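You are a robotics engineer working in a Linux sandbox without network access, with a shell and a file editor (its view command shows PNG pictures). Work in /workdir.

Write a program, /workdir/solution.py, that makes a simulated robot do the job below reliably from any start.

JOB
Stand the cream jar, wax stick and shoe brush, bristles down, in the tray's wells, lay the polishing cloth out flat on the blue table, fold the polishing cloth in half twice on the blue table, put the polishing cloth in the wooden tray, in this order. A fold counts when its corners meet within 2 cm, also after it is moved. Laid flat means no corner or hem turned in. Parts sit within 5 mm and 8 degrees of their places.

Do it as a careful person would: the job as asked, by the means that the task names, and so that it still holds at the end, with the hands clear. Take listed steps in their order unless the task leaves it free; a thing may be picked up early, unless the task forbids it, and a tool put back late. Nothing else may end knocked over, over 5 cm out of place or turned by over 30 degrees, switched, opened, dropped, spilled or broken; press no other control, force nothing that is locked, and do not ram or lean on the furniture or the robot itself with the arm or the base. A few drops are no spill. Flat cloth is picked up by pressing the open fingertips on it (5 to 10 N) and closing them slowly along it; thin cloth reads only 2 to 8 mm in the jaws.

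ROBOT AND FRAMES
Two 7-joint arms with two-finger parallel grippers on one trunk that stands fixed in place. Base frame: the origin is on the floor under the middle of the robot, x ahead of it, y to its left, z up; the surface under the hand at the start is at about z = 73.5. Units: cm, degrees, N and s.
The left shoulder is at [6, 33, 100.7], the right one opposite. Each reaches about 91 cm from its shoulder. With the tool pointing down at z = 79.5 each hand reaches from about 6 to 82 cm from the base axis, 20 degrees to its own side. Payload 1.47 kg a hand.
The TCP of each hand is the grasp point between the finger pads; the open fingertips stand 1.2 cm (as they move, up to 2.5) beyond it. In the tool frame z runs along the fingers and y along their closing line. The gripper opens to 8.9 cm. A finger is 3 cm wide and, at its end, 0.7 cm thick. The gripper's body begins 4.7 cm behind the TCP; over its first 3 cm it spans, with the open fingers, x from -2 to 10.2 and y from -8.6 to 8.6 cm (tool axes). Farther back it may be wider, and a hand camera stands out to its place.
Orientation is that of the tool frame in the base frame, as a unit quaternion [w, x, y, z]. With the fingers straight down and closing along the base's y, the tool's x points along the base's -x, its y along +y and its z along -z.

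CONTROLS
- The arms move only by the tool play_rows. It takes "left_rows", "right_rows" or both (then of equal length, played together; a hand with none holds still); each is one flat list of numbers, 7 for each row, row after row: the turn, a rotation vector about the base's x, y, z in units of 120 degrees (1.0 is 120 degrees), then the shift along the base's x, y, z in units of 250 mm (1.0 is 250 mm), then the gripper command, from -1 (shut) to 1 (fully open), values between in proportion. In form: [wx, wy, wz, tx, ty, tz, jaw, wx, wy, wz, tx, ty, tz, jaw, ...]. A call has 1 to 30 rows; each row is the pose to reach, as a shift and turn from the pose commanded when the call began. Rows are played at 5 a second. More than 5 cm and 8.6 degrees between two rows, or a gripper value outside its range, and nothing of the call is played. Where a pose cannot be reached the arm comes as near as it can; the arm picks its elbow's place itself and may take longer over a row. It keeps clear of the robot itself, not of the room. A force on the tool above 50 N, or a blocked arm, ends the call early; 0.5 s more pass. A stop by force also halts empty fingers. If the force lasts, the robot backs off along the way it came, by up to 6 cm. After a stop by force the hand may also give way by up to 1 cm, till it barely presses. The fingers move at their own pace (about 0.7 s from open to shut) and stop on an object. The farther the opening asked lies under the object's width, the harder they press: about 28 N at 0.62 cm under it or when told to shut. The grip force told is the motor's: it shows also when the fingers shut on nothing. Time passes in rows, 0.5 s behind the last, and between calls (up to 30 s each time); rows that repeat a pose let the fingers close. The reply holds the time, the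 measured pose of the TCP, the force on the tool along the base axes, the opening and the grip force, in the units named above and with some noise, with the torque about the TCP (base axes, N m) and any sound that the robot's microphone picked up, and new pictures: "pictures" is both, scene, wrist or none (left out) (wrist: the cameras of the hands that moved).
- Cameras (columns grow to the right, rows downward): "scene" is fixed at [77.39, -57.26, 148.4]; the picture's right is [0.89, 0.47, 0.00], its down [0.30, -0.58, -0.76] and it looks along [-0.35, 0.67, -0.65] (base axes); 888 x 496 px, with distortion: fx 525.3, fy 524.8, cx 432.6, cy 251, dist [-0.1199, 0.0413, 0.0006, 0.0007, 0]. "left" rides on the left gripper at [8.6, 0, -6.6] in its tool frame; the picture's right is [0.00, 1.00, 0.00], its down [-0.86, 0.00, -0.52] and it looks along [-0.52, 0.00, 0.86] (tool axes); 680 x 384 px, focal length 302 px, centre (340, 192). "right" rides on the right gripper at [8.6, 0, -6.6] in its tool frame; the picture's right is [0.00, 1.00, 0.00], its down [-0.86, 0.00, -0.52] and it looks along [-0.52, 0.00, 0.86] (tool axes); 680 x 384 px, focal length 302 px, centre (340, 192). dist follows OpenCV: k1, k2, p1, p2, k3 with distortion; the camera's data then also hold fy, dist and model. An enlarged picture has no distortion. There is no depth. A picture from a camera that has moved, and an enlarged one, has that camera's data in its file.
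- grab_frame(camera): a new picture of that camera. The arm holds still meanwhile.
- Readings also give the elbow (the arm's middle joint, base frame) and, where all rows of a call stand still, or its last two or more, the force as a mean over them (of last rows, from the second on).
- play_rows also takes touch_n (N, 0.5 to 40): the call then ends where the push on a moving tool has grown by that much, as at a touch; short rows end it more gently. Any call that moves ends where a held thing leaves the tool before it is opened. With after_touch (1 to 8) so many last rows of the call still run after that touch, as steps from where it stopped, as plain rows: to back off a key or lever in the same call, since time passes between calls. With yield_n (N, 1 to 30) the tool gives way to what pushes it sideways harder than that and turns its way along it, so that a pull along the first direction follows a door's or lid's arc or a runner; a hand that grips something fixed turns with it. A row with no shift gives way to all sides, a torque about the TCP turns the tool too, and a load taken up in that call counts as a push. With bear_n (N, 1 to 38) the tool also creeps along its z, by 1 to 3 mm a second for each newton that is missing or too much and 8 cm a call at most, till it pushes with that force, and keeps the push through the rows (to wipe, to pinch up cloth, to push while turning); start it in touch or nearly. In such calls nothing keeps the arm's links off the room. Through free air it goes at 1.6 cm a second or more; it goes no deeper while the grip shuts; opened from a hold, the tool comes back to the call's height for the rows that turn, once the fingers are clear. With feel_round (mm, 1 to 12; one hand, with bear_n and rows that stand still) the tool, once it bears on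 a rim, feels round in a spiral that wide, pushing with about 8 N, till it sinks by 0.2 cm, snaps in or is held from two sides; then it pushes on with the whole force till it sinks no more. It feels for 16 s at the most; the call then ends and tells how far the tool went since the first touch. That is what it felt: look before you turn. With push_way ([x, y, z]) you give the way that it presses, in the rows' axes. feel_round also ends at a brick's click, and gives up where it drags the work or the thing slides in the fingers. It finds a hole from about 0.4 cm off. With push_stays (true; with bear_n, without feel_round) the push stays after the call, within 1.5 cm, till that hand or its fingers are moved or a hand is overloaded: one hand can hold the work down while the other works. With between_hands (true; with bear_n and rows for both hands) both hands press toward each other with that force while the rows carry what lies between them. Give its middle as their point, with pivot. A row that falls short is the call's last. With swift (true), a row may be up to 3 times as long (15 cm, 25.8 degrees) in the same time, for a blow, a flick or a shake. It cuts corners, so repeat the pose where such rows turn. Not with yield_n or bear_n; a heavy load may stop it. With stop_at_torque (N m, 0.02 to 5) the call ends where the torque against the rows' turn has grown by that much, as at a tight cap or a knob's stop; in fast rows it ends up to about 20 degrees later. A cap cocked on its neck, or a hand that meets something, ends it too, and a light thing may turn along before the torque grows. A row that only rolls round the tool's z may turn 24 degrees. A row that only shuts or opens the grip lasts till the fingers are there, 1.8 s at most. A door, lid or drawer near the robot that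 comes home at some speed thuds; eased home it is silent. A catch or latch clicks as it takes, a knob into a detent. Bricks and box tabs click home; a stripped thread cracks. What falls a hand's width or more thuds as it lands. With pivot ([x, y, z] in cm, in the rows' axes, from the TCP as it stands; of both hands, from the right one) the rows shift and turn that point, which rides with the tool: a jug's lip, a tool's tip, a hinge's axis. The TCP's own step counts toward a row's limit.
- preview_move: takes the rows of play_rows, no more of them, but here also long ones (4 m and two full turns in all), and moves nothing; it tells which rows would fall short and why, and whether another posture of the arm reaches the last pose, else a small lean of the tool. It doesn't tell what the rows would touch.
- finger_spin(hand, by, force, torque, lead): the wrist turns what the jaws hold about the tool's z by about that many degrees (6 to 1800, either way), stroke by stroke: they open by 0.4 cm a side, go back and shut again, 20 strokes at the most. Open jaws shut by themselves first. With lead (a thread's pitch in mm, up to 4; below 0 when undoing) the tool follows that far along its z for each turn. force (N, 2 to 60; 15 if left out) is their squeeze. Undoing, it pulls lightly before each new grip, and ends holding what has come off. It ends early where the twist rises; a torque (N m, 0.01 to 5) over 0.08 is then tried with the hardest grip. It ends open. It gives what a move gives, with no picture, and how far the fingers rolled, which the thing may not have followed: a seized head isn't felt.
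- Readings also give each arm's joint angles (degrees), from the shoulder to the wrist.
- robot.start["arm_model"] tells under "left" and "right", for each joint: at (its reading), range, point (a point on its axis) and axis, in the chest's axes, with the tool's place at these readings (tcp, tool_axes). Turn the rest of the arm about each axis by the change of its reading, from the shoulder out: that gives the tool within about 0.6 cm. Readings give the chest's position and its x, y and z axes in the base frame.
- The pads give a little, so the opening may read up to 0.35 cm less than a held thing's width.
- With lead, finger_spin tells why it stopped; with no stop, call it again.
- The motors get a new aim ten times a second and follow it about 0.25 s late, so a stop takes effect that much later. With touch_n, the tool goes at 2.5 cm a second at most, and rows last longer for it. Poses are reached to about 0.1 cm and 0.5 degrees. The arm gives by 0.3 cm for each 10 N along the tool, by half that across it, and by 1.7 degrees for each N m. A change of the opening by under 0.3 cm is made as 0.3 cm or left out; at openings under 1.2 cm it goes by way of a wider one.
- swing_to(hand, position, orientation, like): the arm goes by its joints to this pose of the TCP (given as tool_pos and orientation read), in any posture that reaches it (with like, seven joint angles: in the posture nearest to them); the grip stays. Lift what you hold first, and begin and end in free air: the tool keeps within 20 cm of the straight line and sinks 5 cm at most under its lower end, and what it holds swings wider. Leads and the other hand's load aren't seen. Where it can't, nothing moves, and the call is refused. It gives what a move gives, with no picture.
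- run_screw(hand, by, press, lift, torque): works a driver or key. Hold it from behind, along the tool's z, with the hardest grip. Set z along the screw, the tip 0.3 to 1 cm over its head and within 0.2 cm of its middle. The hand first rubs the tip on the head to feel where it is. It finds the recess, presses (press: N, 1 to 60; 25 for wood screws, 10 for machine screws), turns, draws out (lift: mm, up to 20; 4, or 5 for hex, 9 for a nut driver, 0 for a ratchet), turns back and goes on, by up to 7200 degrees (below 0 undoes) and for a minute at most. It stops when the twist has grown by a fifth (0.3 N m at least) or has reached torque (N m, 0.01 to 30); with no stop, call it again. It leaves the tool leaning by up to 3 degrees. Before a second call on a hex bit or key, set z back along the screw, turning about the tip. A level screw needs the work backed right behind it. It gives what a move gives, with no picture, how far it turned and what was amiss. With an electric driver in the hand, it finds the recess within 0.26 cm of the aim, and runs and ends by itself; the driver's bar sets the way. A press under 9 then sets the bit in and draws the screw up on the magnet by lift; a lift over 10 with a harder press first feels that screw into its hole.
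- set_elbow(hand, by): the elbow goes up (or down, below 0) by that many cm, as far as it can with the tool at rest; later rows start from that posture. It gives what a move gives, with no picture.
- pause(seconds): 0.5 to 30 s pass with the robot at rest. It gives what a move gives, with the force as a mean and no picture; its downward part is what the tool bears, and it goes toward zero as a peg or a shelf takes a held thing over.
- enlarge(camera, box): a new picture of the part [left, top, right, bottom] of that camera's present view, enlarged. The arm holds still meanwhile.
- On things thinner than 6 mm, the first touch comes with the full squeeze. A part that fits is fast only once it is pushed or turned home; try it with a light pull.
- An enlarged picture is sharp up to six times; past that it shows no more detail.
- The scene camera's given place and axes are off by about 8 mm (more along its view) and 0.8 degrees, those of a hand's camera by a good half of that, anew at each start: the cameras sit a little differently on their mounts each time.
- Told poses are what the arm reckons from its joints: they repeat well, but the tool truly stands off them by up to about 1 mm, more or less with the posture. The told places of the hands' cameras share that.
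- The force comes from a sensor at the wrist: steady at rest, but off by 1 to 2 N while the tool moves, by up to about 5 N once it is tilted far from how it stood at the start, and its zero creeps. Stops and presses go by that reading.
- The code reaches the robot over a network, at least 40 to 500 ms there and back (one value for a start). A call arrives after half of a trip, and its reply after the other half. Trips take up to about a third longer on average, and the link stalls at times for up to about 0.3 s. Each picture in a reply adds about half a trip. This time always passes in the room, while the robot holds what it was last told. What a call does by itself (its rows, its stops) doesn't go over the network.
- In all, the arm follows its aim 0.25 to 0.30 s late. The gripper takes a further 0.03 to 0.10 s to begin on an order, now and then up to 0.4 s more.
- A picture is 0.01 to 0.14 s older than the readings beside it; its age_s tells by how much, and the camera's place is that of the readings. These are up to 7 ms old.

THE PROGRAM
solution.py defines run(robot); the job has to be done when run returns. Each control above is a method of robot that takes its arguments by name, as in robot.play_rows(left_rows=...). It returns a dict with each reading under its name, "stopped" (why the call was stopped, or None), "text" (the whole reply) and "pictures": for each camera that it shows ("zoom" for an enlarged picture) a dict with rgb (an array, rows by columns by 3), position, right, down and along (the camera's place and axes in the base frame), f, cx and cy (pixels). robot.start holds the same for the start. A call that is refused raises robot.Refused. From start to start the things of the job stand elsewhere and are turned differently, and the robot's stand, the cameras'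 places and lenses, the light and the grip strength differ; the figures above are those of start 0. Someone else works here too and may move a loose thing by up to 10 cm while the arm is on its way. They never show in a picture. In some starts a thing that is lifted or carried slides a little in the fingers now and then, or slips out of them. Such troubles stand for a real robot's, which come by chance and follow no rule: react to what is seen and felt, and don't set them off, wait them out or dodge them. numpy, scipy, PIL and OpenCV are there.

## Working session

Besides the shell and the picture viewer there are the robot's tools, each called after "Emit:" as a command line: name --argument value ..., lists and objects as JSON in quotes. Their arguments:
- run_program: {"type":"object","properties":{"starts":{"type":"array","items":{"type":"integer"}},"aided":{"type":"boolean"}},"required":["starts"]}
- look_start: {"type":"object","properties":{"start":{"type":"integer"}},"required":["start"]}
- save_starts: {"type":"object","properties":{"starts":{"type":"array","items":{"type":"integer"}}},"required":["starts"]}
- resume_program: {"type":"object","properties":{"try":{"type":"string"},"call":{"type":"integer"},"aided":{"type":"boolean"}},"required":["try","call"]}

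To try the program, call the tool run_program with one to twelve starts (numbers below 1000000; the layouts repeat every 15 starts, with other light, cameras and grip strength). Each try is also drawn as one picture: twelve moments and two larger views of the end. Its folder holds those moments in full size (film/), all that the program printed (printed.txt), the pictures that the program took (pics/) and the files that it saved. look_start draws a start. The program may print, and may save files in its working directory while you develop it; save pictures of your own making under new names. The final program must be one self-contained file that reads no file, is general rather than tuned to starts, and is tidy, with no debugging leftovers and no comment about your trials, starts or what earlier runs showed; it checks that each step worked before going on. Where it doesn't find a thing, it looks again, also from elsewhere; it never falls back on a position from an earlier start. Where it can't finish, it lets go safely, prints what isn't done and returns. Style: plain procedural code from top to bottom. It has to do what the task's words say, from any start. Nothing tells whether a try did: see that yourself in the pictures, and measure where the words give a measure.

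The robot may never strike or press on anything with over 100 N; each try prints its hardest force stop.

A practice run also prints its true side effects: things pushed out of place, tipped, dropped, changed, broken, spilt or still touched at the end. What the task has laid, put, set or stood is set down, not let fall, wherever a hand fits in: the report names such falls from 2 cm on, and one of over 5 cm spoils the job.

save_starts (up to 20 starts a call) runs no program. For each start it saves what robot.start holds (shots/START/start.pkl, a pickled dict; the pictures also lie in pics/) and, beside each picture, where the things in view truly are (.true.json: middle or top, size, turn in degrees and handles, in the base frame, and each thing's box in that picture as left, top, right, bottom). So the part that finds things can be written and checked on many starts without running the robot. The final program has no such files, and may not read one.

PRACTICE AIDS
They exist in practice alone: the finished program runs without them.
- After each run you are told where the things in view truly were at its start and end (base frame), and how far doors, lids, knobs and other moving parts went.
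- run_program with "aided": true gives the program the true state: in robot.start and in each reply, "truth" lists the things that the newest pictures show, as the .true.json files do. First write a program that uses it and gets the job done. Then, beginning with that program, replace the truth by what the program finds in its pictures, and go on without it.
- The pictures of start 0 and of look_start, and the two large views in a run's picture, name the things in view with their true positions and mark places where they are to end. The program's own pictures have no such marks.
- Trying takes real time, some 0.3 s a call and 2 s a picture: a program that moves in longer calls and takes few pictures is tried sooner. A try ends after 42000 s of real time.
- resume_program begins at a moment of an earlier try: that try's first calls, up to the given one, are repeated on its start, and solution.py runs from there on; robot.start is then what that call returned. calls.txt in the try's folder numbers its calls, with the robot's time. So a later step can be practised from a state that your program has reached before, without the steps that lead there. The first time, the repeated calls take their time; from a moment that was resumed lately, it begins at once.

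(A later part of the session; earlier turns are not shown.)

```bash
cd /workdir && cat src/e_spread.py
```

```text
# ---------------------------------------------------------------- handling the cloth

EMPTY, ONE_LAYER, TWO_LAYERS, FOUR_LAYERS, WEDGED = 0.1, 0.17, 0.225, 0.37, 0.8


def look_at_cloth(middle=None):
    """Pictures from both hands, looking down on the free part of the table."""
    middle = np.array([57.0, lane()] if middle is None else middle)
    views = {hand: reaching(hand, *view_pose(middle + [-5.0, SIDE[hand] * 13.0], 40.0)) for hand in HANDS}
    move({hand: [raised(hand, 12.0), views[hand]] for hand in HANDS}, step=4.8,
         widths=dict.fromkeys(HANDS, FULL_OPEN), settle=2)
    for hand in HANDS:
        unwind(hand)
    S['pictures'] = [take_picture(hand) for hand in HANDS]; note('LOOK', cloth_truth()); return S['pictures']  #DBG
    return [take_picture(hand) for hand in HANDS]


def see_cloth(middle=None):
    """The cloth's outline on the table or in the tray, or None."""
    pictures = look_at_cloth(middle)
    line = cloth_outline(pictures)
    if line is None or over_tray(line, 2.0).any():
        pictures = look_at_cloth(S["tray"][:2] + [5.0, -3.0]) if line is None or over_bay(line.mean(0), 4.0) else pictures
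        refresh_tray(pictures)
        line = cloth_outline(pictures, 1.0 if line is None or over_bay(line.mean(0)) else 0.2)
    return line
def cloth_truth():  #DBG
    t = tr('polishing cloth')  #DBG
    return (t['own_corners'], t['lies_open'], t['top_z']) if t else None  #DBG
def snap(tag):  #DBG
    S['truth'] = S['robot'].grab_frame(camera='scene').get('truth', []); note('snap', tag, cloth_truth(), *[(tcp(h), opening(h)) for h in HANDS])  #DBG
def dump(tag, **k):  #DBG
    pickle.dump({'S': {k: v for k, v in S.items() if k not in ('robot', 'now', 'pictures')}, **{a: [{x: y for x, y in p.items() if x in ('hand', 'width', 'rgb', 'f', 'centre', 'told_place', 'told_axes')} for p in b] if a == 'pictures' else b for a, b in k.items()}}, open('d%03d_%s.pkl' % (S['calls'], tag), 'wb'))  #DBG


def has_moved(line, picture):
    """Whether this picture shows bare table where the cloth's rim should be, unless that proved untrue just before."""
    rim = line + unit(np.roll(line, -5, 0) - np.roll(line, 5, 0))[:, ::-1] * [-0.8, 0.8]
    pixels = project(picture, np.c_[rim, np.full(len(rim), S["z"] + 0.2)])
    bare = sample(colours(picture)["blue"], pixels).sum() / max(sample(picture["clear"], pixels).sum(), 30)
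    note('bare', bare)  #DBG
    moved = bare > 0.2 and length(line.mean(0) - S["alarm"]) > 0.5
    S["alarm"] = line.mean(0) if moved else S["alarm"]
    return moved


def pinch_pose(spot, heading, pitch=0.0, width=PINCH_WIDTH):
    """The pose at which the fingertips rest on the table at this spot."""
    lean = pitch * way(heading)
    axes = tool_axes(heading, lean)
    return pose(at_height(spot, 0.0) - tip_length(width) * axes[:, 2] + 1.2 * np.sign(pitch) * axes[:, 0], heading, lean)


def pinch_options(line, corner):
    """For each hand the poses that pinch the cloth near an outline's corner, each with its cost."""
    cell, options = 0.1, {hand: [] for hand in HANDS}
    mask = cv2.fillPoly(np.zeros((200, 200), np.uint8), [np.int32(np.round((line - corner["tip"]) / cell)) + 100], 1)
    depth = cell * ndimage.distance_transform_edt(mask)
    offsets = np.mgrid[-6.4:6.5:0.2, -6.4:6.5:0.2].reshape(2, -1).T
    on_table = over_table(corner["tip"] + offsets, -2.5)
    for heading in angle_of(corner["legs"][0]) + np.arange(0, 360, 15):
        tips = rectangle((0, 0), (1.8, PINCH_WIDTH + 1.2)) @ about(UP, heading)[:2, :2].T
        fitting = offsets[on_table & (sample(depth, (offsets[:, None] + tips) / cell + 100).min(1) >= 0.6)]
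        for hand in HANDS if len(fitting) else ():
            offset, own = fitting[np.argmin(length(fitting))], nearest_turn(heading, outward(hand, corner["tip"]))
            for pitch in sorted(range(-25, 26, 5), key=abs):
                hand_pose = pinch_pose(corner["tip"] + offset, own, pitch)
                cost = strain(hand, hand_pose) + abs(pitch) / 8 + length(offset) / 2
                if cost < np.inf and clearance(hand_points(hand_pose), None) > 0.4:
                    options[hand].append((cost, hand_pose))
                    break
    return options


def rub(pushes, widths):
    """Open or shut the fingertips slowly, pressed down so far; a hand that slides keeps one of them at rest."""
    rows = {}
    for hand, push in pushes.items():
        start, slide, (_, y, z) = opening(hand), S["slide"][hand], axes_now(hand).T
        rows[hand] = [[0, 0, 0, *(slide * (w - start) / 2 * y - (tip_length(w) - tip_length(start)) * z - push * UP) / 25,
                       jaw_command(w)] for w in [widths[0], *widths, widths[-1], widths[-1]]]
    S["width"].update(dict.fromkeys(pushes, widths[-1]))
    play(rows)


def hover_over(hand, grasp):
    return reaching(hand, *shifted(grasp, 7.0 * UP), spare=0.3)


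def hover(grasps, line, width):
    """Bring the open hands over these grasps; tells whether the cloth is still where it was seen."""
    travel({hand: hover_over(hand, own) for hand, own in grasps.items()}, dict.fromkeys(grasps, width), height=10.0)
    return not has_moved(line, take_picture(next(iter(grasps))))


def come_down(grasps):
    """Lower the hands to these grasps, each till its fingertips touch."""
    move({hand: [shifted(own, 1.4 * UP)] for hand, own in grasps.items()}, step=0.5, settle=0, touch_n=6.0)
    for hand, own in grasps.items():
        go(hand, shifted(own, -0.5 * UP), step=0.25, settle=0, touch_n=3.0)
    note('touched', *[(tcp(h) - grasps[h][0], force(h)[2]) for h in grasps])  #DBG


def pinch(grasps, push, slides):
    """Press the open fingertips on the cloth, close them and lift a little."""
    S["width"].update(dict.fromkeys(grasps, PINCH_WIDTH))
    come_down(grasps)
    S["slide"].update(zip(grasps, slides))
    rub(dict.fromkeys(grasps, push), np.linspace(PINCH_WIDTH, 0.0, 8))
    note('closed', *[(opening(h), S['now'][h + '_grip_force'], force(h)[2]) for h in grasps])  #DBG
    move({hand: [shifted(pose_now(hand), 1.5 * UP)] for hand in grasps}, step=0.75, settle=2)
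    note('lifted', *[(h, opening(h), S['now'][h + '_grip_force']) for h in grasps])  #DBG


def pinch_rim(grasps, line):
    """Pinch the cloth near its rim, with the inner fingers at rest; gives the hands that then hold it."""
    holding = []
    for attempt in range(3):
        inward = {hand: unit(line.mean(0) - own[0][:2]) for hand, own in grasps.items() if hand not in holding}
        pinch({hand: shifted(grasps[hand], 0.5 * attempt * np.append(own, 0.0)) for hand, own in inward.items()},
              0.42, [np.clip(1.5 * own @ way(grasps[hand][1] + 90), -1, 1) for hand, own in inward.items()])
        holding = [hand for hand in grasps if opening(hand) >= ONE_LAYER]
        if len(holding) == len(grasps):
            break
        release([hand for hand in grasps if hand not in holding])
    return holding


def room_to_open(hand):
    """How wide the pinching fingers can open where they are, up to a little more than before the pinch."""
    for width in np.arange(PINCH_WIDTH + 1.0, 1.4, -0.5):
        opened = shifted(pose_now(hand), S["slide"][hand] * width / 2 * axes_now(hand)[:, 1] + 0.3 * UP)
        if clearance(hand_points(opened, width), None) > 0.3:
            break
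    return width


def release(hands):
    """Set the pinched cloth down and rub the pinched ridge flat with the opening fingertips."""
    for hand in hands:
        touch_down(hand, tcp(hand)[2] - S["z"] - tip_length(0.0) + 0.2, push=2.5, step=0.25)
    rub(dict.fromkeys(hands, 0.12), [0.0, *np.linspace(1.0, min(map(room_to_open, hands)), 8)])
    move({hand: [raised(hand, 8.0)] for hand in hands}, step=2.0, settle=0)


def draw_cloth_away(pictures):
    """Press the open fingertips on the crumpled cloth and slide it away from the things that it crowds."""
    S["drawn"] += 1
    line, feet = cloth_outline(pictures, 1.0), np.array([frame[0][:2] for frame in S["frames"].values()])
    if line is None:
        return

    def depth(points):
        return np.array([cv2.pointPolygonTest(np.float32(line), point, True) for point in points.tolist()])

    def crowding(shift):
        astray = ~over_table(line + shift, -1.0) | over_tray(line + shift, 1.0)
        return sum(depth(feet - share * shift).max() for share in (0.25, 0.5, 0.75, 1.0)) + 40 * astray.mean()

    shift = np.append(min(circle((0, 0), 7.0), key=crowding), 0.0)
    spots = map_points(line.min(0), line.max(0), 0.5, 0.0).reshape(-1, 3)[:, :2]
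    spot = spots[np.argmax(np.minimum(depth(spots), cdist(spots, feet).min(1) - 4.0))]
    presses = [(hand, pinch_pose(spot, outward(hand, spot) + turn, pitch))
               for hand, turn, pitch in product(HANDS, range(-90, 91, 30), (0, 10, 20))]
    hand, press = min(presses, key=lambda own: strain(*own) + strain(own[0], shifted(own[1], shift))
                      + length(own[1][2]) / 10 + abs(unit(shift)[:2] @ way(own[1][1] + 90.0))
                      + 9.0 * (clearance(hand_points(own[1]), None) < 0.4) - SIDE[own[0]] * spot[1] / 20)
    note('draw away', hand, press, shift)  #DBG
    park(OTHER[hand])
    if hover({hand: press}, line, PINCH_WIDTH):
        come_down({hand: press})
        start = shifted(pose_now(hand), -0.2 * UP)
        go(hand, start, shifted(start, shift), step=0.5, touch_n=20.0)
        note('drawn', force(hand))  #DBG
        go(hand, raised(hand, 10.0), step=1.5, settle=0)


def tip_pose(hand, xy, height, heading, lean=(0.0, 0.0)):
    """The pose with the shut fingertips at this place, leaning outward if need be."""
    tip = at_height(xy, height)
    _, _, lean = reaching(hand, tip - tip_length(0.0) * tool_axes(heading, lean)[:, 2], heading, lean, spare=0.8)
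    return pose(tip - tip_length(0.0) * tool_axes(heading, lean)[:, 2], heading, lean)


# ---------------------------------------------------------------- laying the cloth out
# A lay is a list of stations: how far the fingertips are beyond the table's near edge, how far each hand is
# to its own side of where it would be in the lane, and how high.

LAY_BY_ONE = [(12.0, -6.0, 39.0), (4.0, -11.0, 39.0), (6.0, -10.0, 34.0), (23.0, 2.0, 14.0), (37.0, 12.0, 1.5)]
LAY_OVER_EDGE = [(10.0, 0.0, 33.0), (-5.0, 0.0, 33.0), (-5.0, 0.0, 15.0), (6.0, 0.0, 9.0), (24.0, 0.0, 4.0),
                 (32.0, 0.0, 1.2)]
LAY_TOWARD = [(38.0, 0.0, 33.0), (42.0, 0.0, 31.0), (42.0, 0.0, 27.5), (27.0, 0.0, 18.5), (11.0, 0.0, 3.3),
              (5.5, 0.0, 1.2)]
HALF_OPEN = 470.0


def along_lane(stations, gap, headings):
    """The hands' paths through these stations, side by side at this gap."""
    return {hand: [tip_pose(hand, (S["table"][0][0] + x, lane() + SIDE[hand] * (gap / 2 + aside)), height, heading)
                   for x, aside, height in stations] for hand, heading in headings.items()}


def side_by_side(grasps):
    """The gap between these grasps, and their headings once the hands have turned to stand side by side."""
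    if len(grasps) == 1:
        return 0.0, {hand: float(np.clip(own[1], -60, 60)) for hand, own in grasps.items()}
    between = (grasps["left"][0] - grasps["right"][0])[:2]
    return length(between), {hand: own[1] + nearest_turn(90.0 - angle_of(between), 0.0) for hand, own in grasps.items()}


def lifted_off(grasps):
    """These grasps lifted, and a pair of them turned a little toward standing side by side."""
    middle = np.mean([own[0] for own in grasps.values()], 0)
    turn = 0.25 * (side_by_side(grasps)[1]["left"] - grasps["left"][1]) if len(grasps) == 2 else 0.0
    over = middle + [min(0.0, 60.0 - middle[0]) / 2, 0.0, 14.0]
    return {hand: reaching(hand, over + about(UP, turn) @ (position - middle), heading + turn, lean)
            for hand, (position, heading, lean) in grasps.items()}


def hang_and_lay(hands, stations):
    """Lift the pinched cloth till it hangs free, draw it taut and lay it out through these stations."""
    grasps = {hand: pose_now(hand) for hand in hands}
    gap, headings = side_by_side(grasps)
    stopped = (move({hand: [own] for hand, own in lifted_off(grasps).items()}, step=3.0, settle=0)
               or move(along_lane(stations[:1], gap, headings), step=3.0))
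    if len(hands) == 2 and not stopped:
        move(along_lane(stations[:1], 34.0, headings), step=0.25, settle=0, touch_n=2.0)
        gap = side_by_side({hand: pose_now(hand) for hand in hands})[0] - 0.5
        note('taut', gap, opening('left'), opening('right'))  #DBG
    if stopped or move(along_lane(stations, gap, headings), step=2.5):
        put_cloth_down(hands)
    else:
        release(hands)


def put_cloth_down(hands):
    """After a carry has failed, lay the cloth down with a hand that still holds it."""
    holding = [hand for hand in hands if opening(hand) > EMPTY]
    note('put down', hands, holding)  #DBG
    if len(hands) == 2 and holding:
        set_jaws({OTHER[holding[0]]: PINCH_WIDTH})
        park(OTHER[holding[0]])
        hang_and_lay(holding[:1], LAY_BY_ONE)
    elif holding:
        release(holding)


def pinch_places(line):
    """The outline's most promising corners, and the ends of the straight edges that run from the best of them."""
    places = sorted(outline_corners(line), key=lambda corner: -corner["likeness"] + corner["angle"] / 500)[:7]
    for corner, k in product(places[:3], (0, 1)):
        index = (corner["index"] + (1 - 2 * k) * int(corner["runs"][k] / 0.2 - 10)) % len(line)
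        if corner["runs"][k] > 15 and min(length(line[index] - place["tip"]) for place in places) > 3:
            places.append({"tip": line[index], "legs": [corner["legs"][k]] * 2, "runs": [0.0, 0.0],
                           "angle": 180.0, "likeness": 0.0})
    for place in places:
        place["trust"] = 0.3 if any(length(place["tip"] - spot) < 8 for spot in S["doubtful"]) else 1.0
        place["odds"] = place["trust"] * place["likeness"]
        place["worth"] = 5 * place["odds"] + place["trust"] * np.clip((150 - place["angle"]) / 40, 0, 1.5)
        place["options"] = pinch_options(line, place)
    return places


def runs_to(corner, place):
    """Whether the outline runs straight from this corner to this place."""
    between = place["tip"] - corner["tip"]
    return any(leg @ unit(between) > 0.93 and straight > 0.8 * length(between) - 1
               for leg, straight in zip(corner["legs"], corner["runs"]))


def pinch_choices(line, crosswise, flip):
    """Ways to pinch and lay the cloth, or only those that flip it over, by how much they promise to open it.

    A pair of places that lies along the lane, so that the cloth gets turned, is worth so much more.
    """
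    places = pinch_places(line)
    choices = [(place["worth"] - cost - 7, {hand: own}, LAY_BY_ONE) for place, hand in product(places, HANDS)
               for cost, own in sorted(place["options"][hand], key=lambda option: option[0])[:1]]
    for a, b in product(places, places):
        between = a["tip"] - b["tip"]
        span, turn = length(between), nearest_turn(90.0 - angle_of(between), 0.0)
        beyond = cross(line.mean(0) - b["tip"], between) > 0
        if span < 13 or abs(turn) > 110 or max(a["trust"], b["trust"]) < 1 or flip and not beyond:
            continue
        side = 27.3 < span < 31.5 and max(a["angle"], b["angle"]) < 135 and (runs_to(a, b) or runs_to(b, a))
        stations = LAY_TOWARD if beyond and not flip and (side or area(line) > HALF_OPEN) else LAY_OVER_EDGE
        joined = a["odds"] * runs_to(a, b) + b["odds"] * runs_to(b, a)
        worth = (a["worth"] + b["worth"] + 6 * joined * min(1.0, span / 27)
                 + 7 * side + (0.5 + 3 * side) * (not beyond) - max(0.0, span - 31) - abs(turn) / 90
                 + crosswise * abs(between[0]) / span)
        options = [sorted(((cost + (0.3 + 4 * side) * abs(way(own[1] + turn)[1])
                            + max(0.0, abs(own[1] + turn) - 100) / 5, own)
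                           for cost, own in place["options"][hand]), key=lambda option: option[0])[:8]
                   for hand, place in zip(HANDS, (a, b))]
        pairs = sorted(((worth - left_cost - right_cost, {"left": left, "right": right}, stations)
                        for (left_cost, left), (right_cost, right) in product(*options)), key=lambda pair: -pair[0])
        room = 2.5 + 5.0 * (between[0] / span) ** 2
        apart = (pair for pair in pairs if cdist(*map(hand_points, pair[1].values())).min() > room)
        choices += islice(apart, 2)
    note('choices', *[(round(float(c[0]), 1), [(o[0][:2].round(), round(o[1])) for o in c[1].values()], c[2][0][0]) for c in sorted(choices, key=lambda choice: -choice[0])[:1]])  #DBG
    return [choice[1:] for choice in sorted(choices, key=lambda choice: -choice[0])]


def can_lay(grasps, stations):
    """Whether the arms can reach these grasps and lay the cloth from them, with the idle one out of the way."""
    lifted, laying = lifted_off(grasps), along_lane(stations, *side_by_side(grasps))
    paths = {hand: [*approach(hand, hover_over(hand, own), 10.0), own, lifted[hand], *laying[hand]]
             for hand, own in grasps.items()}
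    park(*[hand for hand in HANDS if hand not in grasps])
    return reachable({hand: [kept_clear(own, PINCH_WIDTH) for own in poses] for hand, poses in paths.items()})


def lay_anew(line, crosswise, flip=False):
    """Pinch the cloth where it promises most and lay it out; tells whether it was turned meanwhile."""
    choice = next((own for own in pinch_choices(line, crosswise, flip)[:15] if can_lay(*own)), None)
    if choice is None:
        return False
    grasps, stations = choice
    dump('spread', pictures=S['pictures'], line=line, grasps=grasps, truth=cloth_truth())  #DBG
    if not hover(grasps, line, PINCH_WIDTH):
        return False
    holding = pinch_rim(grasps, line)
    note('LAY', stations[0], holding)  #DBG
    if len(holding) == 1:
        park(OTHER[holding[0]])
    if holding:
        hang_and_lay(holding, stations if len(holding) == 2 else LAY_BY_ONE)
    S["doubtful"] = [tcp(hand)[:2] for hand in holding or grasps]
    return len(holding) < 2 or abs(unit(grasps["left"][0] - grasps["right"][0])[0]) > 0.7


def wipe_corner(line, corner):
    """Hold the cloth down with one open hand and stroke this corner outward with the other."""
    out, width = unit(corner - line.mean(0)), 2.0
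    for hand, turn in product(sorted(HANDS, key=lambda own: -SIDE[own] * out[1]), (0.0, 180.0)):
        heading = nearest_turn(angle_of(out) + 90.0, SIDE[hand] * 60.0, 180.0) - SIDE[hand] * turn
        presses = {hand: pinch_pose(corner - 4.0 * out, heading, width=width),
                   OTHER[hand]: pinch_pose(corner - 19.0 * out, -SIDE[hand] * 60.0, width=width)}
        stroke = shifted(presses[hand], np.append(9.0 * out, 0.0))
        if clearance(hand_points(stroke), None) > 0.3 and reachable(
                {own: [*approach(own, hover_over(own, press), 10.0), press, stroke if own == hand else press]
                 for own, press in presses.items()}):
            break
    else:
        return
    if hover(presses, line, width):
        come_down(presses)
        set_jaws({OTHER[hand]: width}, wait=8, bear_n=24.0, push_stays=True)
        start = shifted(pose_now(hand), -0.4 * UP)
        go(hand, start, shifted(start, np.append(9.0 * out, 0.0)), step=0.3, touch_n=20.0)
        note('wiped', force(hand), force(OTHER[hand])); snap('w')  #DBG
        move({own: [raised(own, 8.0)] for own in HANDS}, step=1.0, widths=dict.fromkeys(HANDS, PINCH_WIDTH))
        S["doubtful"] = [corner]


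def spread_cloth():
    """Hang and lay the cloth till it lies flat and wholly on the table; gives its outline, or None."""
    S["doubtful"], unturned, nearly, wipes, wiped = [], 0, 0, 0, False
    for attempt in range(60):
        line = see_cloth(None if attempt else (66.0, lane()))
        if time.time() - LOG[1] > 3600: return None  #DBG
        if line is None:
            continue
        on_table = over_table(line).all() and not over_tray(line).any()
        stuck = stuck_corner(line) if on_table and wipes < 4 else None
        if stuck is not None and wiped:
            S["doubtful"], wiped = [stuck], False
            lay_anew(line, 0.0, flip=True)
        elif stuck is not None:
            dump('wipe', pictures=S['pictures'], line=line, truth=cloth_truth())  #DBG
            wipe_corner(line, stuck)
            wipes, wiped = wipes + 1, True
        elif on_table and is_flat(line, 0.15 * max(0, nearly + wipes - 2)):
            dump('flat', pictures=S['pictures'], line=line, truth=cloth_truth())  #DBG
            return line
        else:
            nearly += is_flat(line, 1.0)
            turned = lay_anew(line, 3.0 * unturned)
            unturned = 0 if turned or area(line) < HALF_OPEN else unturned + 1
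    return None
```

```bash
cd /workdir && cat src/a_core.py src/y_main.py src/d_cloth.py
```

```text
"""Stand the jar, wax stick and brush in the tray; spread, fold and stow the cloth.

Lengths are in cm and angles in degrees, in the robot's base frame.  A hand pose is
(position, heading of the tool's x axis, lean), where the lean is a horizontal vector
that tells which way and by how many degrees the fingers point off the vertical.
"""
import re
from itertools import islice, product

import cv2
import numpy as np
from scipy import ndimage
from scipy.optimize import least_squares
from scipy.spatial.distance import cdist
from scipy.spatial.transform import Rotation
import time, pickle  #DBG
np.set_printoptions(precision=2, suppress=True, linewidth=200)  #DBG

HANDS = ("left", "right")
OTHER = {"left": "right", "right": "left"}
SIDE = {"left": 1.0, "right": -1.0}
SHOULDER = {"left": np.array([6.0, 33.0, 100.7]), "right": np.array([6.0, -33.0, 100.7])}
ARM_LENGTH, WRIST_BACK, WRIST_ASIDE = 64.9, 24.7, 7.6
FULL_OPEN, PINCH_WIDTH = 8.89, 4.0
CAMERA_IN_TOOL = np.array([8.6, 0.0, -6.6])
CAMERA_PITCH = 31.0
UP = np.array([0.0, 0.0, 1.0])

TRAY_SIZE, TRAY_HEIGHT, TRAY_FLOOR = (27.0, 20.0), 2.6, 0.6
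BAY_MIDDLE, BAY_SIZE = np.array([-3.5, 0.0]), 18.8
WELLS = {"cream jar": np.array([9.75, -3.05]), "wax stick": np.array([9.75, -7.8]),
         "shoe brush": np.array([9.75, 4.75])}
CLOTH_SIZE = 30.0

S = {}
LOG = [None]  #DBG
def note(*a):  #DBG
    if LOG[0] is None: LOG[0] = open('log.txt', 'w'); LOG.append(time.time())  #DBG
    print('[%.0f/%.0f #%d]' % (S.get('now', {}).get('t', 0), time.time() - LOG[1], S.get('calls', 0)), *[round(float(x), 2) if isinstance(x, (float, np.floating)) else x for x in a], file=LOG[0], flush=True)  #DBG
def tr(name, key=None):  #DBG
    for t in S.get('truth', []):  #DBG
        if t['name'] == name and (key is None or key in t): return t if key is None else t[key]  #DBG


# ---------------------------------------------------------------- geometry

def unit(v):
    v = np.asarray(v, float)
    return v / np.maximum(np.linalg.norm(v, axis=-1, keepdims=True), 1e-9)


def length(v):
    return np.linalg.norm(v, axis=-1)


def way(angle):
    return np.array([np.cos(np.radians(angle)), np.sin(np.radians(angle))])


def angle_of(v):
    return float(np.degrees(np.arctan2(v[1], v[0])))


def nearest_turn(angle, to, period=360.0):
    return angle + period * round((to - angle) / period)


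def at_height(xy, height):
    """The point at this height over the table."""
    return np.array([xy[0], xy[1], S["z"] + height])


def about(axis, angle):
    return Rotation.from_rotvec(np.radians(angle) * np.asarray(axis, float)).as_matrix()


def rectangle(middle, size):
    return np.asarray(middle) + np.array([[-1, -1], [1, -1], [1, 1], [-1, 1]]) * np.asarray(size) / 2


def circle(middle, radius, count=24):
    return np.asarray(middle) + radius * way(np.arange(count) * 360 / count).T


def lathe(*rings):
    return np.vstack([np.c_[circle((0, 0), radius, 20), np.full(20, z)] for radius, z in rings])


def tool_axes(heading, lean):
    leaning = Rotation.from_rotvec(np.radians([lean[1], -lean[0], 0.0])).as_matrix()
    return leaning @ about(UP, heading) @ np.diag([1.0, -1.0, -1.0])


def heading_and_lean(axes, near):
    z = axes[:, 2]
    lean = unit(z[:2]) * np.degrees(np.arctan2(length(z[:2]), -z[2]))
    x = Rotation.from_rotvec(np.radians([-lean[1], lean[0], 0.0])).apply(axes[:, 0])
    return nearest_turn(angle_of(x), near), lean


def pose(position, heading, lean=(0.0, 0.0)):
    return np.array(position, float), float(heading), np.array(lean, float)


def shifted(hand_pose, by):
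    return pose(hand_pose[0] + by, hand_pose[1], hand_pose[2])


def tip_length(width):
    """How far the fingertips stand beyond the TCP at this opening."""
    return float(np.interp(width, [0, 1.5, 3, 5, 7, 8.9], [2.45, 2.5, 2.47, 2.3, 1.87, 1.25]))


def outward(hand, point):
    return angle_of(np.asarray(point)[:2] - SHOULDER[hand][:2])


def spare_reach(hand, hand_pose):
    """How much arm length is left at this pose; below zero it is out of reach."""
    position, heading, lean = hand_pose
    if abs(heading - outward(hand, position)) > 158:
        return -99.0
    z = tool_axes(heading, lean)[:, 2]
    arm = position - WRIST_BACK * z - SHOULDER[hand]
    along = arm @ z
    return ARM_LENGTH - np.hypot(along, length(arm - along * z) - WRIST_ASIDE)


def reaching(hand, position, heading, lean=(0.0, 0.0), spare=1.0):
    """This pose, with the fingers leaning outward as far as is needed to reach it."""
    for extra in range(0, 60, 2):
        candidate = pose(position, heading, np.array(lean) + extra * way(outward(hand, position)))
        if spare_reach(hand, candidate) >= spare:
            break
    return candidate


# ---------------------------------------------------------------- room for the hand

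def finger_points(width):
    tip = tip_length(width)
    return np.array([[x, side * (width / 2 + y), tip - back] for side in (-1, 1) for x in (-1.5, 0, 1.5)
                     for back, thick in ((0, 0.7), (1.5, 1.1), (3, 1.5), (5, 2.2)) for y in (0, thick)])


def body_points(width):
    knuckles = [[x, y * (width / 2 + 4.2), -4.7] for x in (-2, 2) for y in (-1, -0.6, 0, 0.6, 1)]
    camera = [[x, y, z] for x in (6, 8, 10.2) for y in (-4.7, -2.3, 0, 2.3, 4.7) for z in (-4.7, -8)]
    return np.vstack([knuckles, camera, lathe((5.6, -8.0), (5.6, -15.0), (5.6, -25.0))[::2]])


def in_base(points, hand_pose):
    return hand_pose[0] + points @ tool_axes(*hand_pose[1:]).T


def hand_points(hand_pose, width=PINCH_WIDTH):
    return in_base(np.vstack([finger_points(width), body_points(width)]), hand_pose)


def intrusions(points):
    """How deep each point is in the space kept for things behind, left of and right of the table."""
    x, y, height = points[:, 0], points[:, 1], points[:, 2] - S["z"]
    (_, right), (far, left) = S["table"]
    return np.array([np.minimum(x - far, 2.0 * (height - 18.5)),
                     np.minimum(y - left - 5.5, 8.0 + 1.5 * np.maximum(x - far + 26.0, 0.0) - height),
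                     np.minimum(right - 4.0 - y, 14.0 - height)])


def kept_clear(hand_pose, width):
    """This pose, pushed back toward the table as far as the hand intrudes on the surroundings."""
    if S["table"] is None:
        return hand_pose
    behind, left, right = np.maximum(intrusions(in_base(body_points(width), hand_pose)).max(1), 0.0)
    return shifted(hand_pose, [-behind, right - left, 0.0])


# ---------------------------------------------------------------- motion

def tcp(hand):
    return np.array(S["now"][hand + "_tool_pos"], float)


def axes_now(hand):
    w, x, y, z = S["now"][hand + "_orientation"]
    return Rotation.from_quat([x, y, z, w]).as_matrix()


def pose_now(hand):
    roll = SIDE[hand] * S["now"][hand + "_joint angles"][6]
    return pose(tcp(hand), *heading_and_lean(axes_now(hand), outward(hand, tcp(hand)) + roll))


def opening(hand):
    return float(S["now"][hand + "_grip_width"])


def force(hand):
    return np.array(S["now"][hand + "_ft_force"], float)


def jaw_command(width):
    return float(np.clip(2 * width / FULL_OPEN - 1, -1, 1))


def play(rows, **options):
    """Play rows for one or both hands; tells whether the call was stopped early."""
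    flat = {hand + "_rows": [float(v) for row in own for v in row] for hand, own in rows.items()}
    S["now"] = S["robot"].play_rows(pictures="none", **flat, **options)
    S['calls'] = S.get('calls', 0) + 1; S['truth'] = S['now'].get('truth', [])  #DBG
    for l in S['now']['text'].split('\n'):  #DBG
        if not l.startswith(('t:', 'left_', 'right_', 'chest')) and 'joints allow' not in l and 'as much as was asked' not in l and 'stops so far' not in l: note('   !!', l[:230])  #DBG
    return bool(S["now"]["stopped"])


def spaced(paths, step):
    """The hands' paths with poses put in between, in step with each other and near enough to be rows."""
    track = {hand: [pose_now(hand)] for hand in paths}
    for leg in zip(*paths.values()):
        starts = [own[-1] for own in track.values()]
        count = max(max(length(b[0] - a[0]) / step, np.hypot(b[1] - a[1], length(b[2] - a[2])) / 7.8)
                    for a, b in zip(starts, leg))
        count = max(1, int(np.ceil(count - 1e-6)))
        for own, a, b in zip(track.values(), starts, leg):
            own += [tuple(u + (v - u) * (i + 1) / count for u, v in zip(a, b)) for i in range(count)]
    return track


def rows_to(hand, poses, widths=None):
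    """The rows that take this hand from where it is through these poses and openings."""
    origin, back = tcp(hand), axes_now(hand).T
    widths = [S["width"][hand]] * len(poses) if widths is None else widths
    return [[*Rotation.from_matrix(tool_axes(heading, lean) @ back).as_rotvec(degrees=True) / 120,
             *(position - origin) / 25, jaw_command(width)] for (position, heading, lean), width in zip(poses, widths)]


def reachable(paths):
    """Whether the arms can follow these paths together."""
    rows = {hand + "_rows": np.ravel(rows_to(hand, poses)).tolist() for hand, poses in paths.items()}
    try:
        text = S["robot"].preview_move(**rows)["text"]
    except S["robot"].Refused:
        note('preview refused')  #DBG
        return False
    if "fall short" in text: note('preview', text[:150].replace('\n', ' '))  #DBG
    return "fall short" not in text


def move(paths, step=4.0, widths=None, settle=1, **options):
    """Take each hand through its list of poses, in step; tells whether it was stopped."""
    S["width"].update(widths or {})
    ahead = {hand: [kept_clear(own, S["width"][hand]) for own in poses[1:] + poses[-1:] * settle]
             for hand, poses in spaced(paths, step).items()}
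    shortfalls = 0
    while all(ahead.values()):
        track = spaced(ahead, min(step + 0.5, 4.9))
        if play({hand: rows_to(hand, poses[1:31]) for hand, poses in track.items()}, **options):
            return True
        short = re.search(r"out of reach.*?row (\d+)", S["now"]["text"])
        shortfalls += short is not None
        if shortfalls > 3 or "the other arm" in S["now"]["text"]:
            return True
        ahead = {hand: poses[31 if short is None else int(short[1]) + 1:] for hand, poses in track.items()}
    return False


def unwind(hand):
    """Bring the elbow back over the line from shoulder to wrist if the arm has wound up; the tool stays."""
    like = [-SIDE[hand] * outward(hand, tcp(hand)), -10.0, 0.0, 124.0, 0.0, 35.0, 25.0]
    for _ in range(2):
        if -45 < S["now"][hand + "_joint angles"][2] < {"left": 40, "right": 12}[hand]:
            return
        note('unwind', hand, S["now"][hand + "_joint angles"])  #DBG
        try:
            S["now"] = S["robot"].swing_to(hand=hand, position=tcp(hand).tolist(), like=like,
                                           orientation=S["now"][hand + "_orientation"])
            return
        except S["robot"].Refused:
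            note('unwind refused')  #DBG
            S["now"] = S["robot"].set_elbow(hand=hand, by=20.0)


def go(hand, *poses, width=None, **options):
    return move({hand: list(poses)}, widths=None if width is None else {hand: width}, **options)


def set_jaws(widths, rows=1, wait=2, **options):
    """Open or shut the fingers over so many rows, with the hands at rest."""
    ramp = {hand: np.linspace(opening(hand), width, rows + 1)[1:] for hand, width in widths.items()}
    S["width"].update(widths)
    return play({hand: [[0] * 6 + [jaw_command(w)] for w in [*own, *[own[-1]] * wait]]
                 for hand, own in ramp.items()}, **options)


def touch_down(hand, depth, push=3.0, step=0.3):
    """Lower the hand by at most this depth; tells whether it met something."""
    return go(hand, shifted(pose_now(hand), -depth * UP), step=step, settle=0, touch_n=push)


def parked(hand):
    return pose([36.0, SIDE[hand] * 47.0 - 5.0, S["z"] + 32.0], SIDE[hand] * 10.0)


def raised(hand, height):
    """The present pose, lifted to at least this height over the table."""
    position, heading, lean = pose_now(hand)
    return reaching(hand, at_height(position, max(height, position[2] - S["z"])), heading, lean, spare=0.3)


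def park(*hands):
    hands = [hand for hand in hands if length(tcp(hand) - parked(hand)[0]) > 2]
    if hands:
        move({hand: [raised(hand, 18.0), parked(hand)] for hand in hands}, step=4.8, settle=0)


def approach(hand, target, height):
    """A path to this pose that keeps at this height over the table on its way."""
    over = reaching(hand, at_height(target[0], max(height, target[0][2] - S["z"])), *target[1:], spare=0.3)
    return [raised(hand, height), over, target]


def travel(targets, widths=None, height=14.0):
    """Bring empty hands to these poses, keeping above the things on the table."""
    return move({hand: approach(hand, target, height) for hand, target in targets.items()}, step=4.8, widths=widths)


# ---------------------------------------------------------------- the job

STEPS = [f"stand the {name} in its well" for name in THINGS] + [
    "lay the cloth out flat", "fold the cloth in half twice", "put the cloth in the tray"]


def begin(robot):
    S.update(robot=robot, now=robot.start, z=73.5, width=dict.fromkeys(HANDS, FULL_OPEN), table=None, done=0,
             drawn=0, frames={}, stood=[], carried={}, misses=[], slide={}, doubtful=[], alarm=np.zeros(2))


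def fold_twice(line, leeway):
    """Fold the flat cloth in half twice; gives its outline if that worked, else None."""
    for _ in range(3):
        first_fold(line)
        line = see_cloth()
        if not is_folded(line, 0):
            break
    taken = is_neat(line, 1, leeway) and take_end(line, 1)
    line = see_cloth() if taken and second_fold(*taken) else None
    return line if is_neat(line, 2, leeway) else None


def put_in_tray(line, leeway):
    """Turn the folded cloth's open end to the table's edge and stow it; tells whether it lies folded in the bay."""
    taken = take_end(line, 2, forward=180.0)
    line = see_cloth() if taken and stow(taken[1]) else None
    return is_neat(line, 2, leeway) and over_bay(line, 0.3).mean() > 0.95


def do_steps():
    """Do the steps in their order, counting those that hold; a cloth that goes wrong is laid out anew."""
    for name in list(THINGS)[len(S["stood"]):]:
        if not stand_in_well(name):
            return
        S["stood"].append(name)
        S["done"] += 1
    pickle.dump({k: v for k, v in S.items() if k not in ('robot', 'now', 'pictures')}, open('state.pkl', 'wb'))  #DBG
    for leeway in (1.45, 1.5, 1.6, 1.8, 2.2):
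        note('ROUND')  #DBG
        S["done"] = len(THINGS)
        line = spread_cloth()
        if line is None:
            return
        S["done"] += 1
        line = fold_twice(line, leeway)
        if line is not None:
            S["done"] += 1
            if put_in_tray(line, leeway + 0.3):
                S["done"] += 1
                note('DONE', dists())  #DBG
                return


def set_down_what_is_held():
    for hand in HANDS:
        if S["now"][hand + "_grip_force"] > 5.0 and opening(hand) > EMPTY:
            touch_down(hand, tcp(hand)[2] - S["z"], step=0.5)
            let_go(hand)


def run(robot):
    begin(robot)
    for attempt in range(3):
        try:
            if survey(attempt):
                do_steps()
                break
        except robot.Refused as refusal:
            print("A call was refused:", refusal)
            set_down_what_is_held()
    park(*HANDS)
    print('t', S['now']['t'])  #DBG
    for step in STEPS[S["done"]:]:
        print("Not done:", step)


# ---------------------------------------------------------------- seeing the cloth

def tray_mask(picture):
    corners = rectangle((0, 0), np.array(TRAY_SIZE) + 1.0)
    return hull_mask(picture, np.vstack([on_tray(corners, 0.0), on_tray(corners, 6.5)]))


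def cloth_outline(pictures, height=0.2):
    """The outline of the cloth on the table, anticlockwise, with a point every 0.2 cm; or None."""
    grid = map_points(S["table"][0] - 4, S["table"][1] + 4, 0.1, height)
    inside, seen = True, False
    for picture in pictures:
        pixels = project(picture, grid)
        shown = sample(picture["clear"], pixels) > 0.99
        plain = over_table(grid, -1.5) & (sample(tray_mask(picture), pixels) < 0.01)
        yellow = sample(colours(picture)["cloth"], pixels) + over_bay(grid, -0.8) * sample(picture["glaring"], pixels)
        cloth = np.where(plain, sample(picture["not blue"], pixels), yellow)
        inside = inside & (~shown | (cloth > 0.5))
        seen = seen | shown
    mask = cv2.morphologyEx((inside & seen).astype(np.uint8), cv2.MORPH_OPEN, np.ones((3, 3), np.uint8))
    mask = cv2.morphologyEx(mask, cv2.MORPH_CLOSE, cv2.getStructuringElement(cv2.MORPH_ELLIPSE, (13, 13)))
    contours = cv2.findContours(mask, cv2.RETR_EXTERNAL, cv2.CHAIN_APPROX_NONE)[0]
    contour = max(contours, key=cv2.contourArea, default=None)
    if contour is None or cv2.contourArea(contour) < 3000:
        return None
    points = ndimage.gaussian_filter1d(grid[contour[:, 0, 1], contour[:, 0, 0], :2], 1.5, axis=0, mode="wrap")
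    points = points if area(points) > 0 else points[::-1]
    arc = np.append(0, np.cumsum(length(np.roll(points, -1, 0) - points)))
    return np.stack([np.interp(np.arange(0, arc[-1], 0.2), arc[:-1], own, period=arc[-1]) for own in points.T], 1)


def cross(a, b):
    return a[..., 0] * b[..., 1] - a[..., 1] * b[..., 0]


def area(polygon):
    return cross(polygon, np.roll(polygon, -1, 0)).sum() / 2


def straight_run(points):
    """How far these outline points go on nearly straight, in cm."""
    for count in range(10, min(len(points), 170), 3):
        aside = cross(points[3:count] - points[3], unit(points[count] - points[3]))
        if np.abs(aside).max() > 0.15 + 0.008 * count:
            break
    return 0.2 * count


def outline_corners(line):
    """The outline's jutting points, each with its tip, the ways of its two legs and how like a corner it is."""
    before, after = unit(np.roll(line, 10, 0) - line), unit(np.roll(line, -10, 0) - line)
    bend = 180 - np.degrees(np.arctan2(cross(after, before), (after * before).sum(1))) % 360
    corners = []
    for index in np.flatnonzero((bend == ndimage.maximum_filter1d(bend, 17, mode="wrap")) & (bend > 30)):
        ahead = np.roll(line, -index, 0)
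        sides = ahead, np.roll(ahead[::-1], 1, 0)
        legs = [unit(side[12:18].mean(0) - side[3:9].mean(0)) for side in sides]
        angle = np.degrees(np.arctan2(cross(*legs), legs[0] @ legs[1])) % 360
        starts = [side[3:9].mean(0) for side in sides]
        tip = starts[0] + legs[0] * cross(starts[1] - starts[0], legs[1]) / max(cross(*legs), 0.2)
        runs = [straight_run(side) for side in sides]
        likeness = (np.exp(-((angle - 88) / 22) ** 2) * np.exp(-(length(tip - line[index]) / 0.7) ** 2)
                    * np.prod(np.clip(np.array(runs) / 8, 0, 1) ** 0.5))
        corners.append({"index": index, "tip": tip if length(tip - line[index]) < 1 else line[index], "legs": legs,
                        "angle": angle, "runs": runs, "likeness": likeness})
    return corners


def box_of(line):
    """The corners of the least rectangle round an outline, anticlockwise."""
    corners = cv2.boxPoints(cv2.minAreaRect(line.astype(np.float32))).astype(float)
    return corners if area(corners) > 0 else corners[::-1]


def square_of(line):
    """The four points where the sides of a squarish outline would meet."""
    tips = []
    for corner in box_of(line):
        ahead = np.roll(line, -np.argmin(length(line - corner)), 0)
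        (a, u), (b, v) = [(side[12:27].mean(0), unit(side[35:50].mean(0) - side[12:27].mean(0)))
                          for side in (ahead, ahead[::-1])]
        tips.append(a + u * cross(b - a, v) / max(cross(u, v), 0.2))
    return np.array(tips)


def is_flat(line, slack):
    """Whether this is the outline of the whole cloth with nothing turned in, give or take the slack."""
    if area(line) < (CLOTH_SIZE - 1.1 - slack / 2) ** 2:
        return False
    tips = square_of(line)
    sides, apart = length(tips - np.roll(tips, 1, 0)), cdist(outline(tips, 0.2)[0], line)
    note('flat?', slack, area(line), sides, apart.min(0).max(), apart.min(1).max(), cdist(tips, line).min(1))  #DBG
    return sides.min() > CLOTH_SIZE - 1.8 - slack and max(apart.min(0).max(), apart.min(1).max()) < 0.85 + slack


def stuck_corner(line):
    """The place where the cloth, otherwise flat, has the very tip of a corner tucked in; or None."""
    if not is_flat(line, 2.0 if area(line) > (CLOTH_SIZE - 1.4) ** 2 else 1.0):
        return None
    gaps = cdist(square_of(line), line)
    worst = gaps[gaps.min(1).argmax()]
    return line[worst.argmin()] if worst.min() > 0.75 else None


def close_up(hand, line):
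    """An enlarged picture of the cloth from this hand's camera."""
    picture = take_picture(hand)
    pixels = project(picture, np.c_[line, np.full(len(line), S["z"] + 0.5)])
    box = np.clip([pixels.min(0) - 12, pixels.max(0) + 12], 0, np.array(picture["clear"].shape[::-1]) - 1)
    reply = S["robot"].enlarge(camera=hand, box=box.astype(int).ravel().tolist())
    return prepare(reply["pictures"]["zoom"], hand, opening(hand))


def top_view(picture, line, turn, cell):
    """Maps of the folded cloth, at this angle to its sides: how bright it is, where it lies and where it is in view."""
    a, b = box_of(line)[:2]
    spin = about(UP, angle_of(b - a) + turn)
    local = line @ spin[:2, :2]
    grid = map_points(local.min(0) - 0.5, local.max(0) + 0.5, cell, 0.6 + ground(line.mean(0)))
    inside = cv2.fillPoly(np.zeros(grid.shape[:2], np.uint8), [np.int32((local - grid[0, 0, :2])[:, ::-1] / cell)], 1)
    pixels = project(picture, grid @ spin.T)
    level = np.log(sample(picture["rgb"][..., :2].sum(-1), pixels) + 20)
    return level, inside > 0, sample(picture["clear"], pixels) > 0.99


def shows_inner_edge(picture, line, turn, depth):
    """Whether a hem or ruck runs over the folded cloth at this angle to its sides, so deep inside its outline."""
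    cell = 0.05
    level, inside, clear = top_view(picture, line, turn, cell)
    deep = ndimage.minimum_filter(inside, (int(2 * depth / cell), 21)) & ndimage.minimum_filter(clear, 25)
    sharp = np.abs(ndimage.gaussian_filter(level, (1.5, 5.0), order=(2, 0))) > 0.018
    return cell ** 2 * np.sum(deep & sharp) > 0.05


def shows_ridge(picture, line, turn, shade):
    """Whether a long band of this much shade runs over the folded cloth, as where a hidden layer is rucked up."""
    level, inside, clear = top_view(picture, line, turn, 0.1)
    level = ndimage.gaussian_filter(level, 2.0)
    darker = np.minimum(np.roll(level, 12, 0), np.roll(level, -12, 0)) - level
    band = (darker > shade) & ndimage.minimum_filter(inside & clear, (33, 9))
    return ndimage.minimum_filter(ndimage.maximum_filter(band, (5, 1)), (1, 80)).any()


def shows_stray_layer(picture, line, leeway):
    """Whether this picture of the folded cloth shows signs of a layer that is further astray than this."""
    return (any(shows_inner_edge(picture, line, turn, leeway) for turn in range(0, 180, 45))
            or any(shows_ridge(picture, line, turn, 0.04 * leeway) for turn in range(0, 180, 15)))
```

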